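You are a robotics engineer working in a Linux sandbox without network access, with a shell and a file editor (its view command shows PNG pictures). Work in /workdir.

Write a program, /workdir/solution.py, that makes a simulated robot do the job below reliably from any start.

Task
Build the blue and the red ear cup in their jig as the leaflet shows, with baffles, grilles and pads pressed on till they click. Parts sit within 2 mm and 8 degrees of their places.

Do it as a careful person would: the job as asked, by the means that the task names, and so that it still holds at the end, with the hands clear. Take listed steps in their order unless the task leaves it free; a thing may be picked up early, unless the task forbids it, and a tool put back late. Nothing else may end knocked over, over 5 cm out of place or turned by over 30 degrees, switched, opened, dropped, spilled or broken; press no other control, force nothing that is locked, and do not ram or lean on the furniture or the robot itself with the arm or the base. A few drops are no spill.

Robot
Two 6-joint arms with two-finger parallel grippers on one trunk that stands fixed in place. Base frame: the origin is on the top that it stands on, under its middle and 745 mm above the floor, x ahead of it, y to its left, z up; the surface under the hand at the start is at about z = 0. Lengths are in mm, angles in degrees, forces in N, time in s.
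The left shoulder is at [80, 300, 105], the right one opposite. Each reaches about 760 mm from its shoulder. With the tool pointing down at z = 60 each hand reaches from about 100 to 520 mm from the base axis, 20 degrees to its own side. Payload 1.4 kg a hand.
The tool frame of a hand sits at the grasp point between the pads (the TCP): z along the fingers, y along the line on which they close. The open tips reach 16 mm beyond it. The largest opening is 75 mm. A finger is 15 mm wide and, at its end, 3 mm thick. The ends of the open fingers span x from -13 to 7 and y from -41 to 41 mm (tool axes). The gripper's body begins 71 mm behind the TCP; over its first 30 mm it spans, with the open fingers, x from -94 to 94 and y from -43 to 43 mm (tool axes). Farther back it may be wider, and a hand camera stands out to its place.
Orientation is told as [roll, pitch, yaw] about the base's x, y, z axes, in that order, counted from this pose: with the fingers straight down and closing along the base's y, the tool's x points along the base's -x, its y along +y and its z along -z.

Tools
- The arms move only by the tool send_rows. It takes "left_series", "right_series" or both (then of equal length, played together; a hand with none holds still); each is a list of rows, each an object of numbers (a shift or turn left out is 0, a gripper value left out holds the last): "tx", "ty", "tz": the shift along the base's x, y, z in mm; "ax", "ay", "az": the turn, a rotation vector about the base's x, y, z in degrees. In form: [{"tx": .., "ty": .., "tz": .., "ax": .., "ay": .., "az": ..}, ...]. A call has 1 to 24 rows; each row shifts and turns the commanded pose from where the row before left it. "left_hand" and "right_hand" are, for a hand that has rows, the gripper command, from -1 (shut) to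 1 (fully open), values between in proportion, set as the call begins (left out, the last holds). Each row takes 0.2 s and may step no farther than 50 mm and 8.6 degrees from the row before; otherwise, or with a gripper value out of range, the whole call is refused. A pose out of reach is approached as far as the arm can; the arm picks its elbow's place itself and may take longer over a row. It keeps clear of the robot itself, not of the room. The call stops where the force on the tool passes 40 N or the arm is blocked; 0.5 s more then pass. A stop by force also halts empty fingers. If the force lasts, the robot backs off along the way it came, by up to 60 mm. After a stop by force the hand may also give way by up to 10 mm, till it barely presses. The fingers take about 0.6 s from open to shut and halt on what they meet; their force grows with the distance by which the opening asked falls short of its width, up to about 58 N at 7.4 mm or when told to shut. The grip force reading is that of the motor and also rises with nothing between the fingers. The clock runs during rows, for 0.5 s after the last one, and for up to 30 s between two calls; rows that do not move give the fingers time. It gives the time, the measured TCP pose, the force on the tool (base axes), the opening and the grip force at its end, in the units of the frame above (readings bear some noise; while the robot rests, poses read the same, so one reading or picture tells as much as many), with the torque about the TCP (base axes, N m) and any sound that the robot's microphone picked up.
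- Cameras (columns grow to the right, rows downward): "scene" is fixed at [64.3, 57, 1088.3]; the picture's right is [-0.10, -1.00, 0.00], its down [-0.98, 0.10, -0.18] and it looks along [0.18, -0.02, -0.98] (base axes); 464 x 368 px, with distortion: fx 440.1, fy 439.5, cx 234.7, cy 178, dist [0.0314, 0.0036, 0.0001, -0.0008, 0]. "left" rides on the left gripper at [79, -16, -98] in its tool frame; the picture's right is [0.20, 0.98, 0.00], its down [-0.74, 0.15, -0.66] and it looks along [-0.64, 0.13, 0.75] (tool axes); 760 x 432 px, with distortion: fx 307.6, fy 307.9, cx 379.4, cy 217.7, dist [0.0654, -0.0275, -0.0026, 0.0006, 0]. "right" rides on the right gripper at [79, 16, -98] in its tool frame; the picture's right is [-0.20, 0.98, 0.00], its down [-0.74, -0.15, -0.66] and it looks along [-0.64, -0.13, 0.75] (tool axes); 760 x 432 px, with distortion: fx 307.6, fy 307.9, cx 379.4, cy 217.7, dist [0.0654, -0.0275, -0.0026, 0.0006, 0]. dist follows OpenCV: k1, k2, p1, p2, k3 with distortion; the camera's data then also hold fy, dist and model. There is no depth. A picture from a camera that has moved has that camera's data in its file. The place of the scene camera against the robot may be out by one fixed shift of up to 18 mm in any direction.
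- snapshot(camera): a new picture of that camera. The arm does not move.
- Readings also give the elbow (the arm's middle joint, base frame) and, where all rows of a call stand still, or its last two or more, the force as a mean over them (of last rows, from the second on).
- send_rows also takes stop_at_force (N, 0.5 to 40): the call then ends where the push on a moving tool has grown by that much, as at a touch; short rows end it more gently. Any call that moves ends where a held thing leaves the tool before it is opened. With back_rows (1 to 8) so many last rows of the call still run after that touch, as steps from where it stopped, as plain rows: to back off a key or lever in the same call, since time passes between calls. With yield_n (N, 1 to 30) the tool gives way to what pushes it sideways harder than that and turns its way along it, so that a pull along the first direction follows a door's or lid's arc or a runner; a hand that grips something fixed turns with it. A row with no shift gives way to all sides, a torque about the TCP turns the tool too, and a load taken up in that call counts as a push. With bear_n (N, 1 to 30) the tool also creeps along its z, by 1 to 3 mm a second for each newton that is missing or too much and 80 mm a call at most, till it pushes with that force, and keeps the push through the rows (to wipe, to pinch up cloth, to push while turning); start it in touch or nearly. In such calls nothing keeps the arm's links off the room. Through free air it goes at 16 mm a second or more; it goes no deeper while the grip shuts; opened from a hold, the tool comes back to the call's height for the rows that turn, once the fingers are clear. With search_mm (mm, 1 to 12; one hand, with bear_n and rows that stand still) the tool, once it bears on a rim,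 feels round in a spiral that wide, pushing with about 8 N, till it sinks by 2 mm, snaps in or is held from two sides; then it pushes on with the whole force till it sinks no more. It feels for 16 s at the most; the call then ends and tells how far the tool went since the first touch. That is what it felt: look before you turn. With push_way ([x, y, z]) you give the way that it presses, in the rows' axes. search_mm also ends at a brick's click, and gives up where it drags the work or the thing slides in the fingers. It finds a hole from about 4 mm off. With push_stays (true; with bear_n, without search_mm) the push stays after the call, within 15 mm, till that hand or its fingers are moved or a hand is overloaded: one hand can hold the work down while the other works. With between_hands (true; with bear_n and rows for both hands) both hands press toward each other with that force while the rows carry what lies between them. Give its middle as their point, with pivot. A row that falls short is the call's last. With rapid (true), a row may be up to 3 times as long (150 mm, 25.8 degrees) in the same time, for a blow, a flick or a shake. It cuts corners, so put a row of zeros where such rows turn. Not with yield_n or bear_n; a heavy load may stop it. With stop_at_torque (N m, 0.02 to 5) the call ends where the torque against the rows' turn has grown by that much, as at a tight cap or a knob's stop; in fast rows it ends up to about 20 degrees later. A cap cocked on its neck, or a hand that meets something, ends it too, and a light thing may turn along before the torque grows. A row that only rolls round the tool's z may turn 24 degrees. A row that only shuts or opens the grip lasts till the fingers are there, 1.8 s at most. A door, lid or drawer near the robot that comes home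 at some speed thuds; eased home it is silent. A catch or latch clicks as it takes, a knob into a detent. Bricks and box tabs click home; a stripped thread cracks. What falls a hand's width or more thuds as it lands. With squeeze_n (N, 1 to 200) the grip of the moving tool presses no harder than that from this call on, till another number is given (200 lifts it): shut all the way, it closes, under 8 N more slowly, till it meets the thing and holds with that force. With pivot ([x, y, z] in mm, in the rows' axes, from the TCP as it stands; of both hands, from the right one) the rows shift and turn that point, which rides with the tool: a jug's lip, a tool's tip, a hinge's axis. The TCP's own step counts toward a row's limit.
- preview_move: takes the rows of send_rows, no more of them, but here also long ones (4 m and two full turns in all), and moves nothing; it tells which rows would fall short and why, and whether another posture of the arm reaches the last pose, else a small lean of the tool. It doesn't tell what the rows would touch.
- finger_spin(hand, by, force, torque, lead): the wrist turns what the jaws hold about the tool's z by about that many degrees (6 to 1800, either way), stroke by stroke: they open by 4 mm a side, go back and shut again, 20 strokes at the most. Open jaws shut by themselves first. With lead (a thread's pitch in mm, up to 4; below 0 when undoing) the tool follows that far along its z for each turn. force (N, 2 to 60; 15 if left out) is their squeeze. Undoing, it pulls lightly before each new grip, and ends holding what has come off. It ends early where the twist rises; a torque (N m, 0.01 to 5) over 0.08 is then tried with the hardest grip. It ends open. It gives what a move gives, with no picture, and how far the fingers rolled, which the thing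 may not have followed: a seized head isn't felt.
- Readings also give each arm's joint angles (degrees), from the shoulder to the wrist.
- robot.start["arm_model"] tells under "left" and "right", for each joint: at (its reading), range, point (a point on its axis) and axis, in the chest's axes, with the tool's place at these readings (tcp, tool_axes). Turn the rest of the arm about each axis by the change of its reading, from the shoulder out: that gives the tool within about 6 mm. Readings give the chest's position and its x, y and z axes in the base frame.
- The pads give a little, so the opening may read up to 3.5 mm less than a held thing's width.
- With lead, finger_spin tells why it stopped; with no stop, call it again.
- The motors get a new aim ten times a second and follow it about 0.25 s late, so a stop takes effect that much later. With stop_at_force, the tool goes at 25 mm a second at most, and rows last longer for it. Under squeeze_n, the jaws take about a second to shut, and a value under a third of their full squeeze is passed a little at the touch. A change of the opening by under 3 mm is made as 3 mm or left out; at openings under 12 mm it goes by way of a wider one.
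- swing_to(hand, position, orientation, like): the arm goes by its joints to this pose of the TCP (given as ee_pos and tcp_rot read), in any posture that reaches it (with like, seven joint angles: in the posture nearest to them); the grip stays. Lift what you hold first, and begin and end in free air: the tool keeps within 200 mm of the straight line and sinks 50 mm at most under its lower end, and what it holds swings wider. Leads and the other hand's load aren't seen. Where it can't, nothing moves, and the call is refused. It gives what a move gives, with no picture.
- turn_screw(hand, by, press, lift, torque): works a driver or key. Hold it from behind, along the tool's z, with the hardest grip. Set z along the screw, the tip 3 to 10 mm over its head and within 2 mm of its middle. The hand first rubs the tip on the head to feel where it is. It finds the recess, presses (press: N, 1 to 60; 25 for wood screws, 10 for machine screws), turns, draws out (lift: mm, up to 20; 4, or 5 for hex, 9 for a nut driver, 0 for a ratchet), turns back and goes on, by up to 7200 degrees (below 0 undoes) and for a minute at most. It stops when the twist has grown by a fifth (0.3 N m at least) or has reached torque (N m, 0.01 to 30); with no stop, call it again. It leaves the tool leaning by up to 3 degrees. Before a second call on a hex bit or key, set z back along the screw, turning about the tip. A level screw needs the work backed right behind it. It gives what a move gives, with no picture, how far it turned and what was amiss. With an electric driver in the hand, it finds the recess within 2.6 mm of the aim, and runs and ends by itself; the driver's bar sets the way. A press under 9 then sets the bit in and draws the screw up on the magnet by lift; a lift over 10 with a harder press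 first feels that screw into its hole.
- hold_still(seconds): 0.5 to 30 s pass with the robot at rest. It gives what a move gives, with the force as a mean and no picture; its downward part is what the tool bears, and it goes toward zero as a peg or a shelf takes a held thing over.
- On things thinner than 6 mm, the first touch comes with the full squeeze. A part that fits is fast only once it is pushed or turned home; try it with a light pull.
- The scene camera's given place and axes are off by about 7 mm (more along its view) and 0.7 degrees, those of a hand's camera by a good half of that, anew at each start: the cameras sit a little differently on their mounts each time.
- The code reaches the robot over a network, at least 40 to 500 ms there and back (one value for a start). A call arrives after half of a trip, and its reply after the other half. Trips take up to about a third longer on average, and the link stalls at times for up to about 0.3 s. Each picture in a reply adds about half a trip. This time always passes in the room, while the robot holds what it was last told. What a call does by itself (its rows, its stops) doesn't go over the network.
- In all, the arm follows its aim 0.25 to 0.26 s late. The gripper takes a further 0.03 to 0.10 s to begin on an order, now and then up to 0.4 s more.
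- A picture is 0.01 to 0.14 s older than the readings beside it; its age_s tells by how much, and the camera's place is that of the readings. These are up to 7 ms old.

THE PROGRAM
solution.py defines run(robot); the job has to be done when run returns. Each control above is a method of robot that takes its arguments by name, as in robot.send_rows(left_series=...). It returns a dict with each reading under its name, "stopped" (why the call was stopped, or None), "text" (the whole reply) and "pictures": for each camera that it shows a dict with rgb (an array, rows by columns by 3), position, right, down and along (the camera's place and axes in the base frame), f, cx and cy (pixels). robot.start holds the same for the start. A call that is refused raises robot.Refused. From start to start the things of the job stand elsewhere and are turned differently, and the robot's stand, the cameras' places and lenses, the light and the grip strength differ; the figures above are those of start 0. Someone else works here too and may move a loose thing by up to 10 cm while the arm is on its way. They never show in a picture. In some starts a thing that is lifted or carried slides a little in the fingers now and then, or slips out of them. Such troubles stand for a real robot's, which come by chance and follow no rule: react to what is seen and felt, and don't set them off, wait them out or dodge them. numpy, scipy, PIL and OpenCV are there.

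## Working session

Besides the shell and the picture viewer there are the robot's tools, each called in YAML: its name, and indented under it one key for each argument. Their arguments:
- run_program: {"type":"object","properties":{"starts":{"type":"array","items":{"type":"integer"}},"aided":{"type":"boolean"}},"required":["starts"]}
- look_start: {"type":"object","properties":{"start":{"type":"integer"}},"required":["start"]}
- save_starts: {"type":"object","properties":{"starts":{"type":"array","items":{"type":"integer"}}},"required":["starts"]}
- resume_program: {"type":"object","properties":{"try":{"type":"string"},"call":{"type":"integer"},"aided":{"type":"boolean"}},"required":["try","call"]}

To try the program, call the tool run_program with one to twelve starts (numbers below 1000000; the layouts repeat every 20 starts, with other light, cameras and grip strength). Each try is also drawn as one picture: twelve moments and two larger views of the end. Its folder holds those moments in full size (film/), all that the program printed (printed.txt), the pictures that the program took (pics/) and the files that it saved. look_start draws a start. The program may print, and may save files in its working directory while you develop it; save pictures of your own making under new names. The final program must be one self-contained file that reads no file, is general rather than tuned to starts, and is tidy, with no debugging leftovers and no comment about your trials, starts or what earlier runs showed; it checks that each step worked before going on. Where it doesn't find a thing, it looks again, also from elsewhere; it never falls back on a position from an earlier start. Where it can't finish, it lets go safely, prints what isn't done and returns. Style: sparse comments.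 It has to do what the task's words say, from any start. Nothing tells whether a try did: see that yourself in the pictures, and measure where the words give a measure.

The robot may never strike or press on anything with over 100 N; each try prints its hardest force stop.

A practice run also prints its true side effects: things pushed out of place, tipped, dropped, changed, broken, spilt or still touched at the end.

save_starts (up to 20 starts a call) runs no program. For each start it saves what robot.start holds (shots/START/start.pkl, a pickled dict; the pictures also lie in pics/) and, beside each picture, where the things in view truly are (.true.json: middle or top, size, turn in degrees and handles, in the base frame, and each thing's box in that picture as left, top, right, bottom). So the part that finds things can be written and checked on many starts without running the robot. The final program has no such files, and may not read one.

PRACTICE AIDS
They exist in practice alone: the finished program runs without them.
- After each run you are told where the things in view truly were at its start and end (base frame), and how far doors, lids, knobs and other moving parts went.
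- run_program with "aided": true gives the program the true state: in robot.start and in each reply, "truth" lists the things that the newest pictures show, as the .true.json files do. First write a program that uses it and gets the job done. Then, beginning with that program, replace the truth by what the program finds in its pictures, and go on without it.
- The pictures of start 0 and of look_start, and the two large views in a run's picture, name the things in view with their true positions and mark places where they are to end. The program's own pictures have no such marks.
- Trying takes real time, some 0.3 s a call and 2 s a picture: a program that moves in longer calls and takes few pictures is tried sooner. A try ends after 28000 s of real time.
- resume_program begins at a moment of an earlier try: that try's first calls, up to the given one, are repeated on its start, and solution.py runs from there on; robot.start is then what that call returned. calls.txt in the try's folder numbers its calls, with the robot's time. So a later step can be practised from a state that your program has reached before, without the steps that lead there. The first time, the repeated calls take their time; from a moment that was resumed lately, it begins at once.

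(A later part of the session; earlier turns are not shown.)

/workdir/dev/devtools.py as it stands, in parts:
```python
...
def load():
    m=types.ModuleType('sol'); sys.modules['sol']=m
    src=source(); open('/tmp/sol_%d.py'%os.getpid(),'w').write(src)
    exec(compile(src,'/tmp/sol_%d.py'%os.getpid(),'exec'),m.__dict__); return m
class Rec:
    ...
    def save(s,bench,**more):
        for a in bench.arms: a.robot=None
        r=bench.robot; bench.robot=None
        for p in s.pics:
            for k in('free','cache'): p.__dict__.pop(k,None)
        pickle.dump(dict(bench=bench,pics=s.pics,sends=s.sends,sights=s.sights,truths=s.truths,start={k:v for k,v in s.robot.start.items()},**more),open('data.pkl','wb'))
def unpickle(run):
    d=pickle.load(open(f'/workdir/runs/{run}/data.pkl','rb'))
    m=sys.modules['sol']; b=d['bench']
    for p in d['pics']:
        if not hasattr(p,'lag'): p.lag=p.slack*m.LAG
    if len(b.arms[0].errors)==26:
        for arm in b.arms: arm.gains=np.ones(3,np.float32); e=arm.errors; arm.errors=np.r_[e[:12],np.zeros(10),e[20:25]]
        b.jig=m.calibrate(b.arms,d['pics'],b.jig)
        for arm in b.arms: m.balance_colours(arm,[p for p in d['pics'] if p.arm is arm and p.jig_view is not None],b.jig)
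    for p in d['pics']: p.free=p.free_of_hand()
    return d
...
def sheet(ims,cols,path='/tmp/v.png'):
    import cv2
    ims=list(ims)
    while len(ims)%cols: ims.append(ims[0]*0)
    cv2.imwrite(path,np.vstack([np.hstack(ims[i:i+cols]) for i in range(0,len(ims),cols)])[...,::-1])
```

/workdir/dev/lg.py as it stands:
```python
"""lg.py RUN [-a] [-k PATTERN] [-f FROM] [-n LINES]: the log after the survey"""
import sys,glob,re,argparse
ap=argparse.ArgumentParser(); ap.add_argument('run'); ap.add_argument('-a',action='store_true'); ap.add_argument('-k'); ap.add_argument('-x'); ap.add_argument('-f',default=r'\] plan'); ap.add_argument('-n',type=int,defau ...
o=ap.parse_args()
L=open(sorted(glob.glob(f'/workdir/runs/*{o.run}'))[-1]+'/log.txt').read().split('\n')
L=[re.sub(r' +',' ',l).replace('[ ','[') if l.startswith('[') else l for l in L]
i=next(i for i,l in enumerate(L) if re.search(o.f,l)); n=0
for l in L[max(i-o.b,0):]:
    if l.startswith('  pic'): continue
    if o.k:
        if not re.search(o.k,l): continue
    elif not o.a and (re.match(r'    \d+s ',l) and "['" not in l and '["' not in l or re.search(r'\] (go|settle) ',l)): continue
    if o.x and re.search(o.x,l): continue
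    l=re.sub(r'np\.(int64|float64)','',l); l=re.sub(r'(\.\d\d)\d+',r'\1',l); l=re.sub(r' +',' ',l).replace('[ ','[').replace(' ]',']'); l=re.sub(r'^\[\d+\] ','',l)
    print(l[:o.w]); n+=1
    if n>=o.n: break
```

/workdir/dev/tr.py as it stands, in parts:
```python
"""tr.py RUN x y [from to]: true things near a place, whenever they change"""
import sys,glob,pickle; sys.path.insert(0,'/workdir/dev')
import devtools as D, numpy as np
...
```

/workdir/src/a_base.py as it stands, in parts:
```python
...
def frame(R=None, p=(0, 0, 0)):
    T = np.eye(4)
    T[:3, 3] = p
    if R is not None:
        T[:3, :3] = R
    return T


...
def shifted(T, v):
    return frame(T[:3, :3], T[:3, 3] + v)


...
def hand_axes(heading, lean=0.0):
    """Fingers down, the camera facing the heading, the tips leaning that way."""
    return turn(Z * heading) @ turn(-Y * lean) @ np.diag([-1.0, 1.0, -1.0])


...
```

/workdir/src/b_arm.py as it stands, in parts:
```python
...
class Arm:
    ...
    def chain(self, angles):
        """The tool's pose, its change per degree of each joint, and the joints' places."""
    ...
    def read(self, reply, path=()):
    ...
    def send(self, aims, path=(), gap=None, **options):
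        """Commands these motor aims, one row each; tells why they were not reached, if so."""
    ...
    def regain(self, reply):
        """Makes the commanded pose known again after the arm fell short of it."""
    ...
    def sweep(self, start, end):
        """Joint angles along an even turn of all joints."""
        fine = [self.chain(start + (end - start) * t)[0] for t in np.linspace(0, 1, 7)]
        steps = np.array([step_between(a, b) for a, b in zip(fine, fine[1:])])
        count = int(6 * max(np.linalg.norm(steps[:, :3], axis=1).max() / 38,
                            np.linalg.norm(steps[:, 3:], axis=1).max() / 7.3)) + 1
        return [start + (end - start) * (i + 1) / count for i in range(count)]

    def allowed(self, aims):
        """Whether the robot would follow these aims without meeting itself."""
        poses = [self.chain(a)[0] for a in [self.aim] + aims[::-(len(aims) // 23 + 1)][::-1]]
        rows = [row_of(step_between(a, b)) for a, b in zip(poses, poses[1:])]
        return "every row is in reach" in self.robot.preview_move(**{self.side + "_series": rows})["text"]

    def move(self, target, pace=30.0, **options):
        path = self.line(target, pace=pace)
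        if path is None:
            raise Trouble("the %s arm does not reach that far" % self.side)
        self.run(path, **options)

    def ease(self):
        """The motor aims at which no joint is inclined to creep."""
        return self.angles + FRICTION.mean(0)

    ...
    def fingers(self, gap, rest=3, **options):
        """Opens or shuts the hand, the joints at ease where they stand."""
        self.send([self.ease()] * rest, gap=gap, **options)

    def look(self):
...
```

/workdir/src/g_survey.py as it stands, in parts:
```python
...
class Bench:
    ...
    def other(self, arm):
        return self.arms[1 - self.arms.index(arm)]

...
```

run_program:
  starts: [21,22]
  aided: true

```text
start 21: the program ran to its end; ended at 1542 s after 1958 calls; force stops 0; side effects: none; picture: runs/020_start21/film.png
truly, at the start (base frame, mm): cup shell middle [114.0, 128.0, 12.0], turned -61.0 degrees; lamp lens middle [507.0, 291.0, 5.0], turned -159.0 degrees; round lamp board middle [325.0, 165.0, 13.0], turned -112.0 degrees; speaker driver middle [201.0, 23.0, 6.0], turned 61.0 degrees; cup shell middle [286.0, -313.0, 18.0], turned 144.0 degrees; lamp lens middle [390.0, 46.0, 5.0], turned -127.0 degrees; round lamp board middle [395.0, -130.0, 7.0], turned -64.0 degrees; speaker driver middle [500.0, -406.0, 6.0], turned 22.0 degrees; baffle ring middle [399.0, 260.0, 18.0], turned -90.0 degrees; speaker grille middle [317.0, 265.0, 16.0], turned -90.0 degrees; ear pad middle [496.0, 220.0, 8.0], turned 117.0 degrees; baffle ring middle [399.0, -430.0, 18.0], turned -90.0 degrees; speaker grille middle [317.0, -435.0, 16.0], turned -90.0 degrees; ear pad middle [266.0, -219.0, 12.0], turned -58.0 degrees; leaflet middle [600.0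, -89.0, 133.0], turned -93.0 degrees; small pad carton middle [657.0, 395.0, 50.0], turned -92.0 degrees
truly, at the end (base frame, mm): cup shell middle [296.0, -33.0, 20.0], turned -44.0 degrees; cup shell middle [296.0, -137.0, 20.0], turned -180.0 degrees; baffle ring middle [296.0, -33.0, 33.0], turned -142.0 degrees; speaker grille middle [296.0, -33.0, 41.0], turned -130.0 degrees; ear pad middle [296.0, -33.0, 46.0], turned 63.0 degrees; baffle ring middle [296.0, -137.0, 33.0], turned -22.0 degrees; speaker grille middle [296.0, -137.0, 41.0], turned -33.0 degrees; ear pad middle [296.0, -137.0, 46.0], turned -77.0 degrees; small pad carton middle [657.0, 395.0, 50.0], turned -92.0 degrees; leaflet middle [600.0, -89.0, 133.0], turned -93.0 degrees
Trying again: a board does not go into the blue cup
Both cups are built.

start 22: the program ran to its end; ended at 3551 s after 3120 calls; force stops 1, the hardest at 40 N; side effects: ec driver blue is still touched; picture: runs/020_start22/film.png
truly, at the start (base frame, mm): cup shell middle [400.0, 428.0, 12.0], turned 16.0 degrees; lamp lens middle [465.0, -130.0, 5.0], turned 83.0 degrees; round lamp board middle [229.0, 399.0, 7.0], turned -12.0 degrees; speaker driver middle [437.0, 37.0, 6.0], turned -153.0 degrees; cup shell middle [171.0, -287.0, 12.0], turned -80.0 degrees; lamp lens middle [475.0, -212.0, 5.0], turned -151.0 degrees; round lamp board middle [468.0, -451.0, 7.0], turned -99.0 degrees; speaker driver middle [322.0, -133.0, 14.0], turned -149.0 degrees; baffle ring middle [399.0, 310.0, 18.0], turned -90.0 degrees; speaker grille middle [397.0, 181.0, 10.0], turned -92.0 degrees; ear pad middle [211.0, -23.0, 8.0], turned 59.0 degrees; baffle ring middle [399.0, -380.0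, 18.0], turned -90.0 degrees; speaker grille middle [317.0, -385.0, 16.0], turned -90.0 degrees; ear pad middle [291.0, -229.0, 14.0], turned 126.0 degrees; small pad carton middle [657.0, 445.0, 50.0], turned -92.0 degrees; leaflet middle [611.0, -54.0, 133.0], turned -92.0 degrees
truly, at the end (base frame, mm): cup shell middle [296.0, 16.0, 20.0], turned -44.0 degrees; speaker driver middle [254.0, 338.0, 124.0], turned -110.0 degrees; cup shell middle [298.0, -87.0, 20.0], turned -85.0 degrees; round lamp board middle [298.0, -87.0, 21.0], turned -83.0 degrees; speaker driver middle [297.0, 16.0, 36.0], turned -172.0 degrees; baffle ring middle [296.0, 16.0, 33.0], turned -135.0 degrees; ear pad middle [211.0, -23.0, 8.0], turned 59.0 degrees; baffle ring middle [298.0, -87.0, 33.0], turned -21.0 degrees; speaker grille middle [317.0, -385.0, 16.0], turned -90.0 degrees; ear pad middle [291.0, -229.0, 14.0], turned 126.0 degrees; small pad carton middle [657.0, 445.0, 50.0], turned -92.0 degrees
Trying again: a lens does not go into the red cup
Trying again: a driver does not go into the blue cup
Trying again: a driver does not go into the blue cup
Trying again: a driver does not go into the blue cup
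Trying again: a driver does not go into the blue cup
Trying again: a driver is not where it was
Trying again: a driver does not go into the red cup
Trying again: a driver is not where it was
Trying again: a driver is not where it was
Trying again: a driver is not where it was
Trying again: a driver is not where it was
Trying again: a driver is not where it was
Trying again: a driver is not where it was
Trying again: a driver is not where it was
Trying again: a driver does not go into the red cup
Trying again: there is no free place for a driver
Trying again: there is no free place for a driver
Trying again: there is no free place for a driver
Stopped: the driver of the red cup could not be fitted. Not done: red driver, blue grille, red grille, blue pad, red pad.
```

```bash
cd /workdir; python3 dev/lg.py 020_start21 -k 'rests|plan|TROUBLE|press|slid|regained' -n 120 -w 150; tail -1 runs/020_start21/log.txt; grep -o '^\[[0-9]*\] plan [a-z]* [a-z]*' runs/020_start21/log.txt | tr '\n' ';'
```

```text
plan shell blue [114. 130. 12.] 1.6 ('left', (285), 4)
slid [-0.1 -0. 2.4 -0.2 -1.6 0.]
rests shell [-0.54 0.22 1.39] 0.7 0.27 1.0
rests shell [-0.09 -0.22 0.28] 0.1 0.24 0.41
plan shell red [286. -312. 18.] 1.6 ('right', (0), 4)
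rests shell [-0.77 -0.72 0.44] 1.8 0.2 0.08
rests shell [-0.08 -0.19 -0.15] 0.2 0.15 -0.47
plan lens blue [507. 292. 6.] 4.4 ('left', (0), 13)
rests lens [-0.55 0.18 1.19] 0.9 0.19 0.84
rests lens [-0.64 -0.04 1.55] 5.2 0.44 -0.5
plan lens red [391. 47. 5.] 4.5 ('left', (285), 13)
slid [-0.5 -0. 0.4 0.3 -3.2 -0.1]
slid [-0.8 0.1 0.3 -0.1 -2.9 -0.]
rests lens [0.07 -0.36 0.95] 5.3 -0.14 0.29
rests lens [-0.1 0.03 -0.06] 0.1 0.06 -0.2
plan board blue [325. 166. 14.] 2.8 ('left', 270, 4)
slid [1.5 -0.2 -0. 0.8 10.7 0.2]
rests board [-1.19 -1.17 1.34] 11.2 1.32 2.65
rests board [-1.54 0.66 0.03] 7.9 -0.23 0.36
rests board [0.28 0.39 1.98] 3.9 -0.48 3.24
rests board [-0.86 1.54 1.34] 5.3 -2.88 0.81
rests board [-1.43 -0.25 1.8] 8.1 -1.78 0.24
rests board [-0.79 0.31 1.76] 8.5 -2.38 0.63
TROUBLE a board does not go into the blue cup
slid [-1.8 0.3 0.2 0.5 -10.4 0.1]
plan board blue [150. -14. 8.] 2.8 ('left', 270, 4)
slid [-2. 0. 0.1 0.9 0.5 1.]
rests board [0.74 0.82 0.4] 2.1 -1.13 1.18
rests board [-1.37 0.49 1.25] 4.0 -0.84 0.77
plan board red [396. -129. 8.] 2.8 ('right', 270, 4)
rests board [-0.29 -0.67 0.55] 1.6 0.51 0.8
rests board [-1.47 -0.42 1.26] 4.1 0.78 0.68
plan baffle blue [399. 260. 18.] 1.6 ('left', (0), 4)
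slid [-1.3 0.2 -0.4 -0.6 0.3 0.1]
rests baffle [-1.38 5.3 2.63] 3.0 -2.77 -2.74
rests baffle [-0.32 1.08 3.11] 4.2 -0.67 1.51
rests baffle [0.24 -0.32 0.87] 0.3 0.05 1.29
press 5 [-0.6 -0.2 2. -0.4 -0.1 0.6] [1.8 -2.1 10.3]
press 10 [-0.9 0.1 1.7 -0.5 -0.1 0.6] [2.5 -2.5 16.9]
press 15 [-1.5 -0. -0.2 -0.8 -0.1 0.6] [2.2 -2.5 22.]
rests baffle [-0.22 -0.06 -0.14] 0.3 0.2 -0.42
plan baffle red [400. -430. 17.] 1.6 ('right', (330), 4)
rests baffle [-0.07 -0.13 1.24] 1.2 0.05 1.3
rests baffle [0.01 0.64 0.68] 0.4 -0.59 0.97
press 5 [0.5 0.3 3.2 0.1 -0.2 0.1] [-0.1 0.7 9.2]
press 10 [0.4 0.3 3.4 0.1 -0.2 0.1] [0.5 0. 17.]
press 15 [0.6 0.6 2.7 0.3 -0.2 0.] [-0.6 0.9 22.6]
rests baffle [-0.21 0.72 -0.54] 0.2 -0.74 -0.42
plan driver blue [202. 25. 5.] 1.6 ('left', (300), 4)
rests driver [0.24 -0.3 3.03] 0.8 -0.03 3.72
rests driver [0.25 -0.3 0.84] 0.3 0.02 1.37
plan driver red [501. -406. 6.] 1.9 ('right', (315), 4)
rests driver [0.27 0.36 0.8] 2.1 -0.35 1.86
rests driver [0.1 0.28 0.04] 0.1 -0.23 0.36
plan grille blue [317. 266. 16.] 1.6 ('left', (345), 4)
slid [-0.5 0.4 0.3 -0.9 -3.4 0.]
slid [-0.9 0.4 -1.6 0.3 9.6 0.]
rests grille [0.9 -0.56 2.32] 10.3 -0.14 5.51
rests grille [0.78 -0.55 3.37] 6.4 -0.02 5.51
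slid [0.1 -0.1 -0.3 0.9 -1.9 -0.1]
rests grille [1.12 -0.96 4.12] 3.5 -0.15 6.35
rests grille [-0.28 0.09 2.18] 3.3 0.13 2.41
press 5 [-0.8 0.6 1.4 -0.1 -0. 0.4] [4.1 -4.5 11.4]
press 10 [-1.3 0.3 0.8 -0.3 -0.1 0.3] [1.8 -1.1 15.8]
press 15 [-2.5 1. -0.4 -0.2 0. 0.3] [3. -3.1 23.2]
press 20 [-3.1 0.7 -3.3 -0.4 0. 0.2] [-0.1 2.3 27.5]
rests grille [0.64 -0.33 -0.14] 0.3 -0.18 1.21
plan grille red [317. -438. 12.] 1.6 ('right', (330), 4)
slid [0.8 -0.3 -2.4 0.3 0.9 -0.]
slid [-2.1 -0.9 -0.3 0.1 8.9 -0.]
rests grille [2.31 0.38 3.46] 10.6 0.18 7.52
rests grille [-0.18 -1.15 3.58] 12.7 0.76 4.72
slid [-1.1 0.2 1.5 -2.2 -10.2 0.3]
rests grille [0.54 -0.07 2.85] 5.0 0.52 4.24
rests grille [0.06 0.45 0.31] 0.0 -0.4 0.67
press 5 [0.4 0.2 3.8 -0.7 0.9 0.1] [-3. -1. 7.7]
press 10 [0.5 0.3 4. -0.7 0.9 -0.] [-0.2 0.2 14.9]
press 15 [0.7 0.2 3.9 -0.7 0.8 -0.] [-1.2 0.2 21.1]
rests grille [0.7 -0.01 -0.1] 0.3 0.25 1.07
plan pad blue [498. 219. 9.] 1.6 ('left', (0), 4)
slid [-0.7 0.3 -2. 0.5 -0.7 -0.]
rests pad [-0.73 0.37 4.23] 0.6 0.32 3.48
rests pad [-0.5 -0.44 0.98] 0.4 0.6 0.72
press 5 [-1.4 -0.1 1. -0.1 -0. -0.6] [-2.7 4. 7.9]
press 10 [-2. -0.4 0.7 -0.3 0. -0.6] [2.3 -2.3 17.1]
press 15 [-1.9 -1.1 -0.6 -0.6 -0.2 -0.7] [0.4 1.9 20.8]
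rests pad [-0.23 -0.1 0.1] 0.2 0.26 -0.18
plan pad red [266. -218. 11.] 1.9 ('right', (52.34), 4)
rests pad [-0.87 -0.32 1.86] 2.4 -0.21 1.55
rests pad [-0.08 -0.03 0.77] 0.2 0.03 0.55
press 5 [0.4 0.1 3. -0.5 0.7 -0.4] [-0.7 0.8 7.4]
press 10 [0.1 -0.2 3. -0.6 0.8 -0.5] [-1.2 0.2 15.9]
press 15 [0.2 -0.2 2.5 -0.7 0.8 -0.5] [-2.3 -1.3 21.1]
rests pad [-0.02 -0.1 -0.22] 0.0 0.08 -0.32
[1544] go right [ 257. -335.  140.] 7.028380587042278 7
[151] plan shell blue;[208] plan shell red;[240] plan lens blue;[290] plan lens red;[377] plan board blue;[666] plan board blue;[714] plan board red;[753] plan baffle blue;[899] plan baffle red;[979] plan driver blue;[1010] plan driver red;[1049] plan grille blue;[1239] plan grille red;[1415] plan pad blue;[1478] plan pad red;
```

View /workdir/runs/020_start21/film.png

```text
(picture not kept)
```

```bash
cd /workdir; python3 dev/lg.py 020_start22 -k 'rests|plan|TROUBLE|press|slid|regained' -n 62 -w 150; python3 dev/lg.py 020_start22 -f 'plan driver' -n 42 -w 150
```

```text
plan shell blue [399. 427. 13.] 1.6 ('left', (15), 4)
rests shell [-0.2 0.3 0.69] 0.2 -0.19 0.24
rests shell [0.11 0.05 -0.49] 0.3 -0.12 -0.24
plan aside driver [323. -133. 13.] 1.7 ('right', (75), 4, array([296., -501., 0.]))
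plan shell red [171. -287. 12.] 3.9 ('right', (60), -6)
rests shell [-0.59 0.03 0.84] 1.2 -0.45 0.74
rests shell [-0.22 0.19 -0.04] 0.2 -0.29 -0.52
plan lens blue [465. -130. 6.] 4.7 ('right', (0), 17)
slid [-0.9 0.5 -0.7 0.3 -1.4 -0.1]
rests lens [-0.79 -0.6 0.59] 1.2 -0.31 -0.29
rests lens [0.04 -0.01 0.03] 0.0 0.04 0.05
plan lens red [476. -212. 6.] 5.3 ('right', (0), 22)
slid [-0.6 0.1 1.2 -0.2 1.9 0.1]
rests lens [-0.94 0.77 0.71] 5.0 -2.08 0.38
rests lens [0.18 4.83 1.51] 10.1 -6.2 2.73
slid [-2. 0.1 0.7 -0.5 -11.9 0.2]
rests lens [3.01 1.22 -0.76] 11.7 -0.98 -0.2
rests lens [0.24 0.71 1.37] 10.6 -1.48 0.32
rests lens [-0.6 -0.54 0.85] 9.5 -0.76 -0.96
rests lens [0.15 -0.76 1.29] 8.8 -0.23 0.02
TROUBLE a lens does not go into the red cup
plan lens red [334. -457. 5.] 4.3 ('right', (0), 13)
slid [-1.8 -0.2 0.5 1.2 -8.5 -0.2]
rests lens [-0.26 -0.03 0.52] 0.6 -0.1 0.36
rests lens [-0.13 -0.33 -0.41] 0.0 0.23 -0.89
plan board blue [229. 398. 9.] 3.0 ('left', 90, 4)
rests board [-0.69 0.34 2.02] 0.7 -0.47 1.43
rests board [-0.14 0.3 -0.08] 0.1 -0.33 -0.19
plan board red [469. -451. 8.] 2.9 ('right', 270, 4)
rests board [-0.43 -0.39 -0.06] 1.5 0.18 -0.22
rests board [-0.08 -0.49 -0.13] 0.2 0.51 0.05
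plan baffle blue [398. 310. 18.] 1.6 ('left', (0), 4)
rests baffle [-0.17 0.34 2.42] 2.5 -0.24 1.64
rests baffle [0.24 0.19 0.96] 0.6 -0.29 0.92
press 5 [-1.7 2.1 2.4 0. 0.1 0.6] [3.6 -4.7 12.2]
press 10 [-2.6 2.4 2.3 -0.1 0. 0.6] [2. -3.7 17.6]
press 15 [-2.6 2.8 1. -0.5 -0.2 0.6] [1.9 -2.4 24.7]
rests baffle [-0.75 1.09 0.58] 4.1 -0.36 -0.68
plan baffle red [400. -380. 17.] 1.6 ('right', (345), 4)
rests baffle [-0.64 -0.23 1.17] 0.8 -0.12 0.45
rests baffle [0.28 -0.52 0.54] 0.5 0.57 0.4
press 5 [-0.3 0. 2.7 0.1 0.1 0.3] [-0.1 0. 8.4]
press 10 [-0.4 0.1 2.6 0.1 0.1 0.3] [1.8 1.4 16.2]
press 15 [-0.5 0.1 1.5 0. 0.3 0.3] [-2.5 -1.3 20.6]
rests baffle [0.08 -0.42 -0.48] 0.2 0.4 -0.76
plan driver blue [438. 37. 6.] 1.8 ('left', (285), 4)
slid [-1.5 0.2 -0.2 -0.4 0.1 0.]
rests driver [0.22 -0.1 6.95] 0.5 -0.04 7.1
rests driver [0.91 -0.08 7.41] 4.1 -0.64 7.29
rests driver [0.58 0.51 7.43] 4.6 -0.89 6.59
rests driver [0.49 0.32 7.74] 6.2 -0.77 6.66
rests driver [-0.13 0.06 7.84] 6.4 -0.2 6.46
rests driver [0.68 -1.09 8.] 7.6 0.05 7.67
TROUBLE a driver does not go into the blue cup
plan driver blue [338. 433. 5.] 1.6 ('left', (285), 4)
rests driver [0.69 -0.52 3.74] 7.7 -0.39 3.04
rests driver [0.81 -0.43 3.96] 9.4 -0.61 2.97
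rests driver [1.13 -0.5 4.13] 11.2 -0.78 3.06
rests driver [1.37 1.1 7.94] 11.6 -2.06 6.0
rests driver [0.48 -0.91 4.44] 12.4 -0.07 3.02
slid [-0.8 0.2 0. -0.5 1. 0.]
rests driver [0.45 -0.96 4.69] 12.7 0.14 3.25
plan driver blue [438. 37. 6.] 1.8 ('left', (285), 4)
 1038s r n11 tip [256.2 -336.4 125.9] F [5. 0.5 1.5] gap 37.6 ['stops so far: 1, the hardest at 40 N']
 1042s l n16 tip [433.9 35.6 48.6] F [1.3 -1.2 1.6] gap 54.1 {'left_hand': 0.43} ['stops so far: 1, the hardest at 40 N']
 sight driver pic 154 agr 0.79 at [438.2 34.9 6.2] tilt 0.4 moved [0.7 -2.5 0.1] TRUE [437.0, 37.0, 6.0] t0 y-153.0
 1044s l n5 tip [434.5 35.5 11.7] F [8.9 -7.7 0.6] gap 54.1 ['stops so far: 1, the hardest at 40 N']
 sight driver pic 155 agr 0.68 at [438.8 35. 5.9] tilt 0.6 moved [0.6 0.1 -0.3] TRUE [437.0, 37.0, 6.0] t0 y-153.0
 1045s l n2 tip [435.5 36.5 4.5] F [8.1 -6.8 0.6] gap 54.1 ['stops so far: 1, the hardest at 40 N']
 1046s l n2 tip [437.3 35.1 3.1] F [6.4 -6.7 2.1] gap 54.1 ['stops so far: 1, the hardest at 40 N']
 1047s l n2 tip [437.4 35. 3.] F [5.5 -4.7 1.3] gap 54.1 ['stops so far: 1, the hardest at 40 N']
 1048s l n2 tip [437.3 34.9 4.5] F [6.7 -4.3 1.6] gap 54.1 ['stops so far: 1, the hardest at 40 N']
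 1050s l n2 tip [437.2 34.9 4.8] F [6.7 -5.8 1.6] gap 54.1 ['stops so far: 1, the hardest at 40 N']
 1050s l n2 tip [437.2 34.2 5.5] F [2.2 -2.3 0.1] gap 54.1 ['stops so far: 1, the hardest at 40 N']
 1052s l n2 tip [437.5 34.4 6.1] F [3.6 -3.5 1.] gap 54.1 ['stops so far: 1, the hardest at 40 N']
 1053s l n2 tip [438.1 34.4 5.6] F [0.1 -0.4 -0.1] gap 54.1 ['stops so far: 1, the hardest at 40 N']
 1054s l n2 tip [437.4 34.2 5.3] F [5.3 -3. 0.3] gap 54.1 ['stops so far: 1, the hardest at 40 N']
 1055s l n2 tip [436.1 35.7 3.7] F [7.6 -5.1 1.3] gap 54.1 ['stops so far: 1, the hardest at 40 N']
miss [-2.9 1.3 -3.9 0.5 0.1 -0.4]
 1057s l n7 tip [434.8 36. 3.2] F [6. -5. 1.] gap 38.4 {'squeeze_n': 30, 'left_hand': -1.0} ['stops so far: 1, the hardest at 40 N']
gripped driver 40 38.4
 1058s l n5 tip [433.9 36.8 21.1] F [-6.1 3.9 -1.7] gap 38.4 ['stops so far: 1, the hardest at 40 N']
 sight driver pic 156 agr 0.52 at [435.4 34.7 23.7] tilt 0.2 moved [0.5 -1.4 0.5] TRUE [435.0, 37.0, 24.0] t0 y-153.0
 sight driver pic 156 agr 0.52 at [435.5 34.6 23.6] tilt 0.5 moved [0.6 -1.5 0.3] TRUE [435.0, 37.0, 24.0] t0 y-153.0
 1061s l n7 tip [293.5 21.5 60.4] F [5.9 -5.3 0.8] gap 38.4 ['stops so far: 1, the hardest at 40 N']
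anchor 148 0.78 [0.65 -0.68 0.4 -0.06 -0.12 -0.1]
 sight shell pic 157 agr 0.74 at [296.4 17.7 22.5] tilt 0.0 moved [-0.5 0.6 -0.3] TRUE [296.0, 18.0, 20.0] t0 y-48.0
 sight driver pic 157 agr 0.54 at [295.1 19.9 63.2] tilt 0.2 moved [0.6 -0.6 0.5] TRUE [294.0, 21.0, 63.0] t0 y-130.0
 sight driver pic 157 agr 0.64 at [294.8 20.2 63.9] tilt 0.6 moved [0.3 -0.2 1.3] TRUE [294.0, 21.0, 63.0] t0 y-130.0
 1063s l n4 tip [294.1 19.5 44.] F [-0.3 1.1 1.9] gap 38.4 ['stops so far: 1, the hardest at 40 N']
 1064s l n2 tip [296. 17.4 43.1] F [3.8 -4.9 1.5] gap 38.4 ['stops so far: 1, the hardest at 40 N']
 1065s l n2 tip [295.1 19.3 43.] F [0.8 -1.3 0.5] gap 38.4 ['stops so far: 1, the hardest at 40 N']
anchor 147 0.77 [0.9 -0.68 0.06 -0.11 -0. 0.09]
 sight shell pic 158 agr 0.83 at [296.4 17.7 22.5] tilt 0.0 moved [-0.5 0.6 -0.3] TRUE [296.0, 18.0, 20.0] t0 y-48.0
 sight driver pic 158 agr 0.57 at [297.3 18.2 46.] tilt 0.1 moved [0.8 -0.6 0.6] TRUE [296.0, 19.0, 46.0] t1 y-130.0
 sight driver pic 158 agr 0.61 at [297.1 18.5 46.5] tilt 0.8 moved [0.5 -0.4 1.] TRUE [296.0, 19.0, 46.0] t1 y-130.0
aim [-0.22 1.79 -0.] 10.29 0.1
 1066s l n2 tip [296.3 16.6 42.2] F [3.6 -3.6 1.] gap 38.4 ['stops so far: 1, the hardest at 40 N']
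 1068s l n2 tip [296.1 18.6 42.1] F [2.5 -4.7 1.1] gap 38.4 ['stops so far: 1, the hardest at 40 N']
 1069s l n2 tip [295.1 18.3 40.7] F [3.3 -3.1 1.2] gap 38.4 ['stops so far: 1, the hardest at 40 N']
 1070s l n2 tip [295.9 18.9 40.3] F [3.7 -4. 0.4] gap 38.4 ['stops so far: 1, the hardest at 40 N']
 1071s l n2 tip [294.9 18.8 40.3] F [3.6 -4.5 1.4] gap 38.4 ['stops so far: 1, the hardest at 40 N']
 1072s l n2 tip [295.3 18.6 41.4] F [3.5 -3.9 2.] gap 38.4 ['stops so far: 1, the hardest at 40 N']
 1073s l n2 tip [296.2 18.1 41.4] F [2.8 -4.6 0.3] gap 38.4 ['stops so far: 1, the hardest at 40 N']
```

```bash
cd /workdir; python3 dev/lg.py 020_start22 -a -f 'stops so far' -b 14 -n 22 -w 330; grep -n "settle" runs/020_start22/log.txt | awk '{printf "%s%s ", substr($3,1,1),$4}' | cut -c1-900
```

```text
 sight lens pic 86 agr 0.41 at [295.8 -84.4 20.] tilt 6.6 moved [0.2 0.4 0.7] TRUE [293.0, -85.0, 21.0] t6 y-115.0
aim [-1.83 0.88 0.] 5.42 7.2
 499s r n2 tip [297.7 -82. 24.] F [0.1 -2. 0.5] gap 15.8 
 500s r n2 tip [298. -82.2 24.1] F [-0.3 -1.4 -1.] gap 15.8 
 501s r n2 tip [296.5 -81.8 24.2] F [1. -1.7 -1.2] gap 15.8 
 502s r n2 tip [296.1 -81.6 23.8] F [0.2 -2. -1.8] gap 15.8 
 503s r n2 tip [296.3 -81.8 23.9] F [-0.1 -1. -0.9] gap 15.8 
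 504s r n2 tip [295.7 -81. 24.] F [0.5 -0.6 -0.4] gap 15.8 
 505s r n2 tip [295.9 -81.1 24.1] F [-0.3 -0.9 -0.5] gap 15.8 
 506s r n2 tip [294.6 -81.3 24.] F [-1.3 -3.4 -2.1] gap 15.8 
 508s r n2 tip [296.1 -81. 24.3] F [0.6 -1.5 -0.6] gap 15.8 
settle right 9 [1.86 -3.06 -0.66 7.35 4.85 -0.41]
 509s r n5 tip [294.9 -80.4 19.8] F [-3.1 -4.9 0.8] gap 15.8 
dipped 0 [-2.34 4.37 1.66] [-3.1 -4.9 0.8]
 511s r n3 tip [296.1 -80.2 19.4] F [0.3 0.5 -0.9] gap 15.8 ['stops so far: 1, the hardest at 40 N', 'stopped in row 3 (right hand): the force on the tool passed its limit at 40 N (the readings are from after the stop); the commanded pose is now the measured one']
dipped 0 [-1.17 4.46 1.28] [0.3 0.5 -0.9]
 514s r n16 tip [296.2 -79.7 19.5] F [-3.2 -4. 2.1] gap 15.8 ['stops so far: 1, the hardest at 40 N']
dipped 1.0 [-1.07 4.94 1.36] [-3.2 -4. 2.1]
 518s r n16 tip [297.6 -79.8 19.6] F [-1.1 -3. 3.2] gap 15.8 ['stops so far: 1, the hardest at 40 N']
dipped 2.5 [0.31 4.79 1.5] [-1.1 -3. 3.2]
anchor 134 0.62 [0.59 -0.2 0.88 0.14 0.04 -0.04]
 sight shell pic 87 agr 0.49 at [296.6 -86.7 20.3] tilt 0.0 moved [-0.6 0.2 -0.5] TRUE [297.0, -87.0, 20.0] t0 y-99.0
l8 l1 l9 l3 r9 r4 r9 r1 r3 r8 r0 r1 r8 r9 r4 r4 r9 r9 r9 r9 r9 r9 r9 r9 r9 r9 r9 r9 r9 r9 r9 r9 r9 r9 r9 r9 r9 r9 r9 r9 r1 r4 r2 r1 r3 l4 l2 l2 l4 r3 r3 r1 r3 l9 l0 l8 l9 l9 l9 l9 r9 r2 r3 r9 l9 l2 l8 l1 l9 l9 l9 l9 l9 l9 l9 l9 l9 l9 l9 l9 l9 l9 l9 l9 l9 l9 l9 l9 l3 l9 l4 l9 l9 l9 l9 l9 l9 l9 l9 l9 l9 l9 l9 l9 l9 l9 l9 l9 l9 l9 l9 l9 l9 l9 l9 l5 l3 l3 l9 l9 l9 l9 l9 l9 l9 l9 l9 l9 l9 l9 l9 l9 l9 l9 l9 l9 l9 l9 l9 l9 l9 l9 l9 l9 l1 l9 l9 l9 l9 l9 l9 l9 l9 l9 l9 l9 l9 l9 l9 l9 l9 l9 l9 l9 l9 l9 l9 l9 l9 l9 r4 r1 r4 r5 l9 l9 l9 l9 l9 l9 l9 l9 l9 l9 l9 l9 l9 l9 l9 l9 l9 l9 l9 l9 l9 l9 l9 l9 l9 l9 l9 l9 l9 l9 l9 l9 l9 l9 l9 l9 l9 l9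 l9 l9 l9 l9 l9 l9 l9 l9 l9 l9 l9 l9 l9 l9 l9 l9 l9 l9 l9 l9 l9 l9 
```

```bash
cd /workdir; cat > dev/leads.py <<'E'
"""leads.py RUN..: aim - angle of each joint over time"""
import sys,glob,pickle; sys.path.insert(0,'/workdir/dev')
import devtools as D, numpy as np, cv2
m=D.load(); rows=[]
for r in sys.argv[1:]:
    d=pickle.load(open(sorted(glob.glob(f'/workdir/runs/*{r}'))[-1]+'/data.pkl','rb'))
    for side in('left','right'):
        S=[s for s in d['sends'] if s[0]==side]; L=np.array([s[1]-s[3] for s in S]); mv=np.array([s[3]-s[2] for s in S]); ims=[]
        for j in range(6):
            im=np.full((200,260,3),255,np.uint8); im[:,0]=0;im[0]=0
            for v in(-2,-1,0,1,2): im[int(100-v*40)]=210
            for v in m.FRICTION[:,j]: im[int(100-v*40)]=(0,200,0)
            for i in range(len(S)): cv2.circle(im,(int(i*259/len(S)),int(100-L[i,j]*40)),1,(255,0,0) if mv[i,j]>.05 else (0,0,255) if mv[i,j]<-.05 else (120,120,120),-1)
            cv2.putText(im,f'{r[-7:]} {side[0]} {j} n{len(S)}',(4,14),0,.45,(0,0,0),1); ims.append(im)
        rows+=ims
D.sheet(rows,6)
E
python3 dev/leads.py 020_start21 020_start22
```

```text
(no output)
```

View /tmp/v.png

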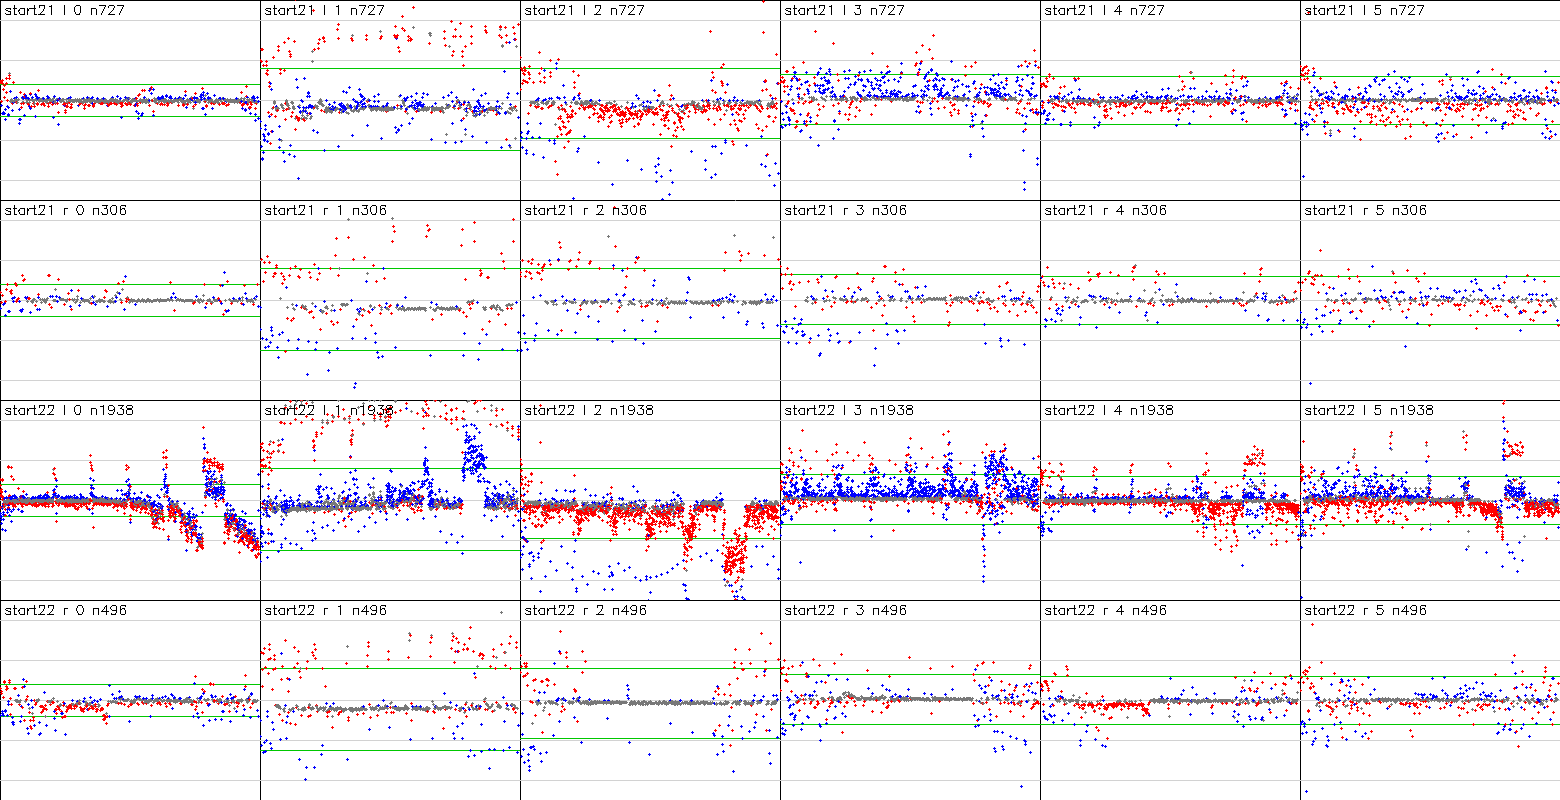

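```bash
cd /workdir; cat > dev/leads2.py <<'E'
"""leads2.py RUN..: lead implied by the force reading minus the believed lead"""
import sys,glob,pickle; sys.path.insert(0,'/workdir/dev')
import devtools as D, numpy as np, cv2
m=D.load(); rows=[]
for r in sys.argv[1:]:
    d=pickle.load(open(sorted(glob.glob(f'/workdir/runs/*{r}'))[-1]+'/data.pkl','rb'))
    for arm in d['bench'].arms:
        S=[s for s in d['sends'] if s[0]==arm.side]; L=np.array([s[1]-s[3] for s in S]); ims=[]; Q=[]
        for s in S:
            J=arm.chain(s[3])[1]; Q.append(-(np.degrees(J[:3].T@s[4])/1000+J[3:].T@s[5])/m.STIFFNESS)
        E=np.array(Q)-L; np.save(f'/tmp/E_{r}_{arm.side}.npy',np.c_[E,[s[6] for s in S]])
        for j in range(6):
            im=np.full((200,260,3),255,np.uint8); im[:,0]=0;im[0]=0
            for v in(-2,-1,0,1,2): im[int(100-v*40)]=210
            for i in range(len(S)): cv2.circle(im,(int(i*259/len(S)),int(100-E[i,j]*40)),1,(255,0,0),-1)
            cv2.putText(im,f'{r[-7:]} {arm.side[0]} {j} n{len(S)}',(4,14),0,.45,(0,0,0),1); ims.append(im)
        rows+=ims
D.sheet(rows,6)
E
python3 dev/leads2.py 020_start21 020_start22; ls runs/020_start22; grep -c . runs/020_start22/calls.txt; sed -n 300,304p runs/020_start22/calls.txt | cut -c1-400
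```

```text
calls.txt
data.pkl
film
film.png
log.txt
pics
printed.txt
solution.py
3120
300 291.6 s preview_move
301 291.9 s preview_move
302 292.1 s preview_move
303 292.2 s preview_move
304 292.4 s preview_move
```

View /tmp/v.png

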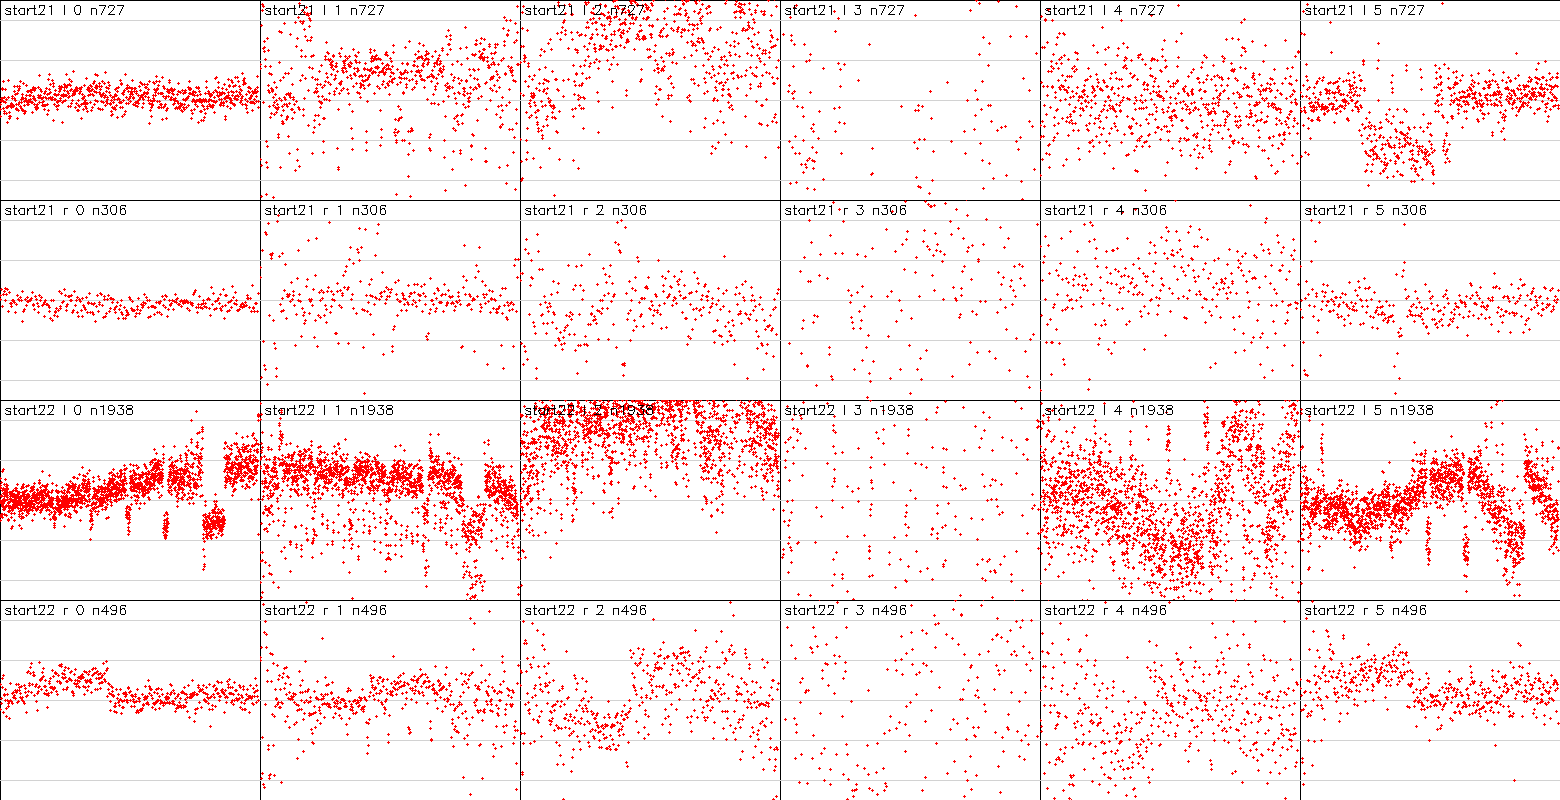

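```bash
cd /workdir; cat > solution.py <<'E'
import sys; sys.path.insert(0,'/workdir/dev')
import devtools, numpy as np
def run(robot):
    m=devtools.load(); np.set_printoptions(precision=2,suppress=True,linewidth=200)
    arm=m.Arm(robot,'left'); rng=np.random.default_rng(0); texts=set()
    orig=robot.send_rows
    def sr(**k):
        r=orig(**k)
        for l in r['text'].split('\n'):
            if not l.startswith(('left_','right_','chest','time_s')): texts.add(l[:200])
        return r
    robot.send_rows=sr
    arm.move(m.frame(m.hand_axes(-40,4),(300,60,80)),rest=2)
    def probe(tag):
        arm.send([arm.ease()]*2); r=robot.hold_still(seconds=3); arm.read(r); f0=np.r_[arm.force,arm.moment]; a0=arm.angles; lead=arm.aim-a0
        arm.regain(r); arm.send([arm.angles+lead]*2); r=robot.hold_still(seconds=3); arm.read(r)
        print(tag,'F',f0,'after resync',np.r_[arm.force,arm.moment],'moved',arm.angles-a0)
    print(robot.preview_move(left_series=[dict(tx=600)])['text'][:600])
    probe('start')
    home=arm.angles.copy()
    for i in range(60): arm.tap(np.clip(home-arm.angles+rng.normal(0,.3,6),-.6,.6)*(rng.random(6)<.5))
    probe('taps')
    for i in range(10): arm.dip(8); arm.run([home],rest=1)
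    probe('dips')
    for i in range(6): arm.dip(4,2.5); arm.run([home],rest=1)
    probe('wiggles')
    for i in range(6): arm.run(arm.sweep(arm.angles,home+[35,-10,0,0,0,50])); arm.run(arm.sweep(arm.angles,home),rest=1)
    probe('sweeps')
    for i in range(8): arm.look(); arm.fingers(20+10*(i%2))
    probe('looks')
    print(len(texts),list(texts)[:4])
E
```

```text
(no output)
```

run_program:
  starts: [22]

```text
start 22: the program ran to its end; ended at 224 s after 152 calls; force stops 0; side effects: none; picture: runs/021_start22/film.png
truly, at the start (base frame, mm): cup shell middle [400.0, 428.0, 12.0], turned 16.0 degrees; lamp lens middle [465.0, -130.0, 5.0], turned 83.0 degrees; round lamp board middle [229.0, 399.0, 7.0], turned -12.0 degrees; speaker driver middle [437.0, 37.0, 6.0], turned -153.0 degrees; cup shell middle [171.0, -287.0, 12.0], turned -80.0 degrees; lamp lens middle [475.0, -212.0, 5.0], turned -151.0 degrees; round lamp board middle [468.0, -451.0, 7.0], turned -99.0 degrees; speaker driver middle [322.0, -133.0, 14.0], turned -149.0 degrees; baffle ring middle [399.0, 310.0, 18.0], turned -90.0 degrees; speaker grille middle [397.0, 181.0, 10.0], turned -92.0 degrees; ear pad middle [211.0, -23.0, 8.0], turned 59.0 degrees; baffle ring middle [399.0, -380.0, 18.0], turned -90.0 degrees; speaker grille middle [317.0, -385.0, 16.0], turned -90.0 degrees; ear pad middle [291.0, -229.0, 14.0], turned 126.0 degrees; small pad carton middle [657.0, 445.0, 50.0], turned -92.0 degrees; leaflet middle [611.0, -54.0, 133.0], turned -92.0 degrees
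truly, at the end (base frame, mm): cup shell middle [400.0, 428.0, 12.0], turned 16.0 degrees; lamp lens middle [465.0, -130.0, 5.0], turned 83.0 degrees; round lamp board middle [229.0, 399.0, 7.0], turned -12.0 degrees; cup shell middle [171.0, -287.0, 12.0], turned -80.0 degrees; lamp lens middle [475.0, -212.0, 5.0], turned -151.0 degrees; round lamp board middle [468.0, -451.0, 7.0], turned -99.0 degrees; speaker driver middle [322.0, -133.0, 14.0], turned -149.0 degrees; baffle ring middle [399.0, 310.0, 18.0], turned -90.0 degrees; speaker grille middle [397.0, 181.0, 10.0], turned -92.0 degrees; ear pad middle [211.0, -23.0, 8.0], turned 59.0 degrees; baffle ring middle [399.0, -380.0, 18.0], turned -90.0 degrees; speaker grille middle [317.0, -385.0, 16.0], turned -90.0 degrees; ear pad middle [291.0, -229.0, 14.0], turned 126.0 degrees; leaflet middle [611.0, -54.0, 133.0], turned -92.0 degrees; small driver carton middle [657.0, -505.0, 50.0], turned -95.0 degrees
left hand would fall short: row 1 (row 1: joint 4 at its end (1 is at the shoulder); short by 456.0 mm and 0.0 degrees; no clear posture reaches the last pose from here)
start F [ 3.4  -1.8   1.2   0.03  0.05  0.01] after resync [-1.2   1.   -1.3  -0.02  0.02  0.05] moved [ 0.02  0.02 -0.03  0.04 -0.04  0.01]
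taps F [ 2.5  -0.8   0.1   0.04  0.02  0.02] after resync [-0.4   0.2  -0.8   0.01  0.01 -0.01] moved [ 0.09  0.03 -0.02  0.02  0.01  0.09]
dips F [-1.    2.5  -2.3  -0.02  0.   -0.01] after resync [ 2.1  -2.    0.    0.02 -0.01  0.03] moved [-0.1  -0.03  0.02 -0.04 -0.09 -0.04]
wiggles F [-0.6  -0.4  -0.8   0.01  0.02  0.02] after resync [-0.3   1.2  -0.9  -0.03  0.   -0.02] moved [ 0.05  0.01 -0.04  0.05  0.01  0.01]
sweeps F [ 0.5   0.    0.3  -0.01  0.02 -0.05] after resync [ 0.   -0.1   0.1  -0.03 -0.01 -0.04] moved [ 0.04 -0.01  0.02  0.01 -0.01  0.02]
looks F [ 1.1  -2.3   1.3   0.03  0.    0.  ] after resync [-2.1   2.3  -1.3  -0.05 -0.03  0.03] moved [ 0.04  0.04 -0.06  0.1  -0.01 -0.02]
4 ["left joints allow a turn about the tool's z of: [130.0, -60.0]", "left joints allow a turn about the tool's z of: [130.0, -120.0]", "left joints allow a turn about the tool's z of: [130.0, -110.0]", "left joints allow a turn about the tool's z of: [120.0, -120.0]"]
```

```bash
cd /workdir; cat > solution.py <<'E'
import sys; sys.path.insert(0,'/workdir/dev')
import devtools, numpy as np
def run(robot):
    m=devtools.load(); np.set_printoptions(precision=2,suppress=True,linewidth=200)
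    arm=m.Arm(robot,'left'); other=m.Arm(robot,'right'); rng=np.random.default_rng(0)
    arm.move(m.frame(m.hand_axes(-40,4),(300,60,80)),rest=2); home=arm.angles.copy()
    def probe(tag):
        out=[]
        for s in (1,-1):
            arm.send([home+s*(-1)**(k//2)*np.ptp(m.FRICTION,axis=0)*(1.5-k/20) for k in range(22)]+[home]*2); out.append(arm.angles-home)
        print(tag,np.mean(out,0),'+-',np.abs(out[0]-out[1])/2)
    def resync(): arm.regain(robot.hold_still(seconds=.5))
    probe('start'); resync(); probe('resync')
    for i in range(100): arm.tap(np.clip(home-arm.angles+rng.normal(0,.3,6),-.6,.6)*(rng.random(6)<.5))
    probe('taps'); resync(); probe('resync')
    for i in range(20): arm.dip(8); arm.run([home],rest=1)
    probe('dips'); resync()
    for i in range(12): arm.dip(4,2.5); arm.run([home],rest=1)
    probe('wiggles'); resync()
    for i in range(6): arm.run(arm.sweep(arm.angles,home+[35,-10,0,0,0,50])); arm.run(arm.sweep(arm.angles,home),rest=1)
    probe('sweeps'); resync()
    for i in range(8): arm.look(); arm.fingers(20+10*(i%2))
    probe('looks'); resync()
    for i in range(4): arm.run([home+3]);arm.run([home]); other.move(m.shifted(other.pose,[-10,0,0]))
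    probe('other'); resync()
    for i in range(10): arm.run([home+3]);arm.run([home]); arm.allowed([home+5])
    probe('preview')
E
```

```text
(no output)
```

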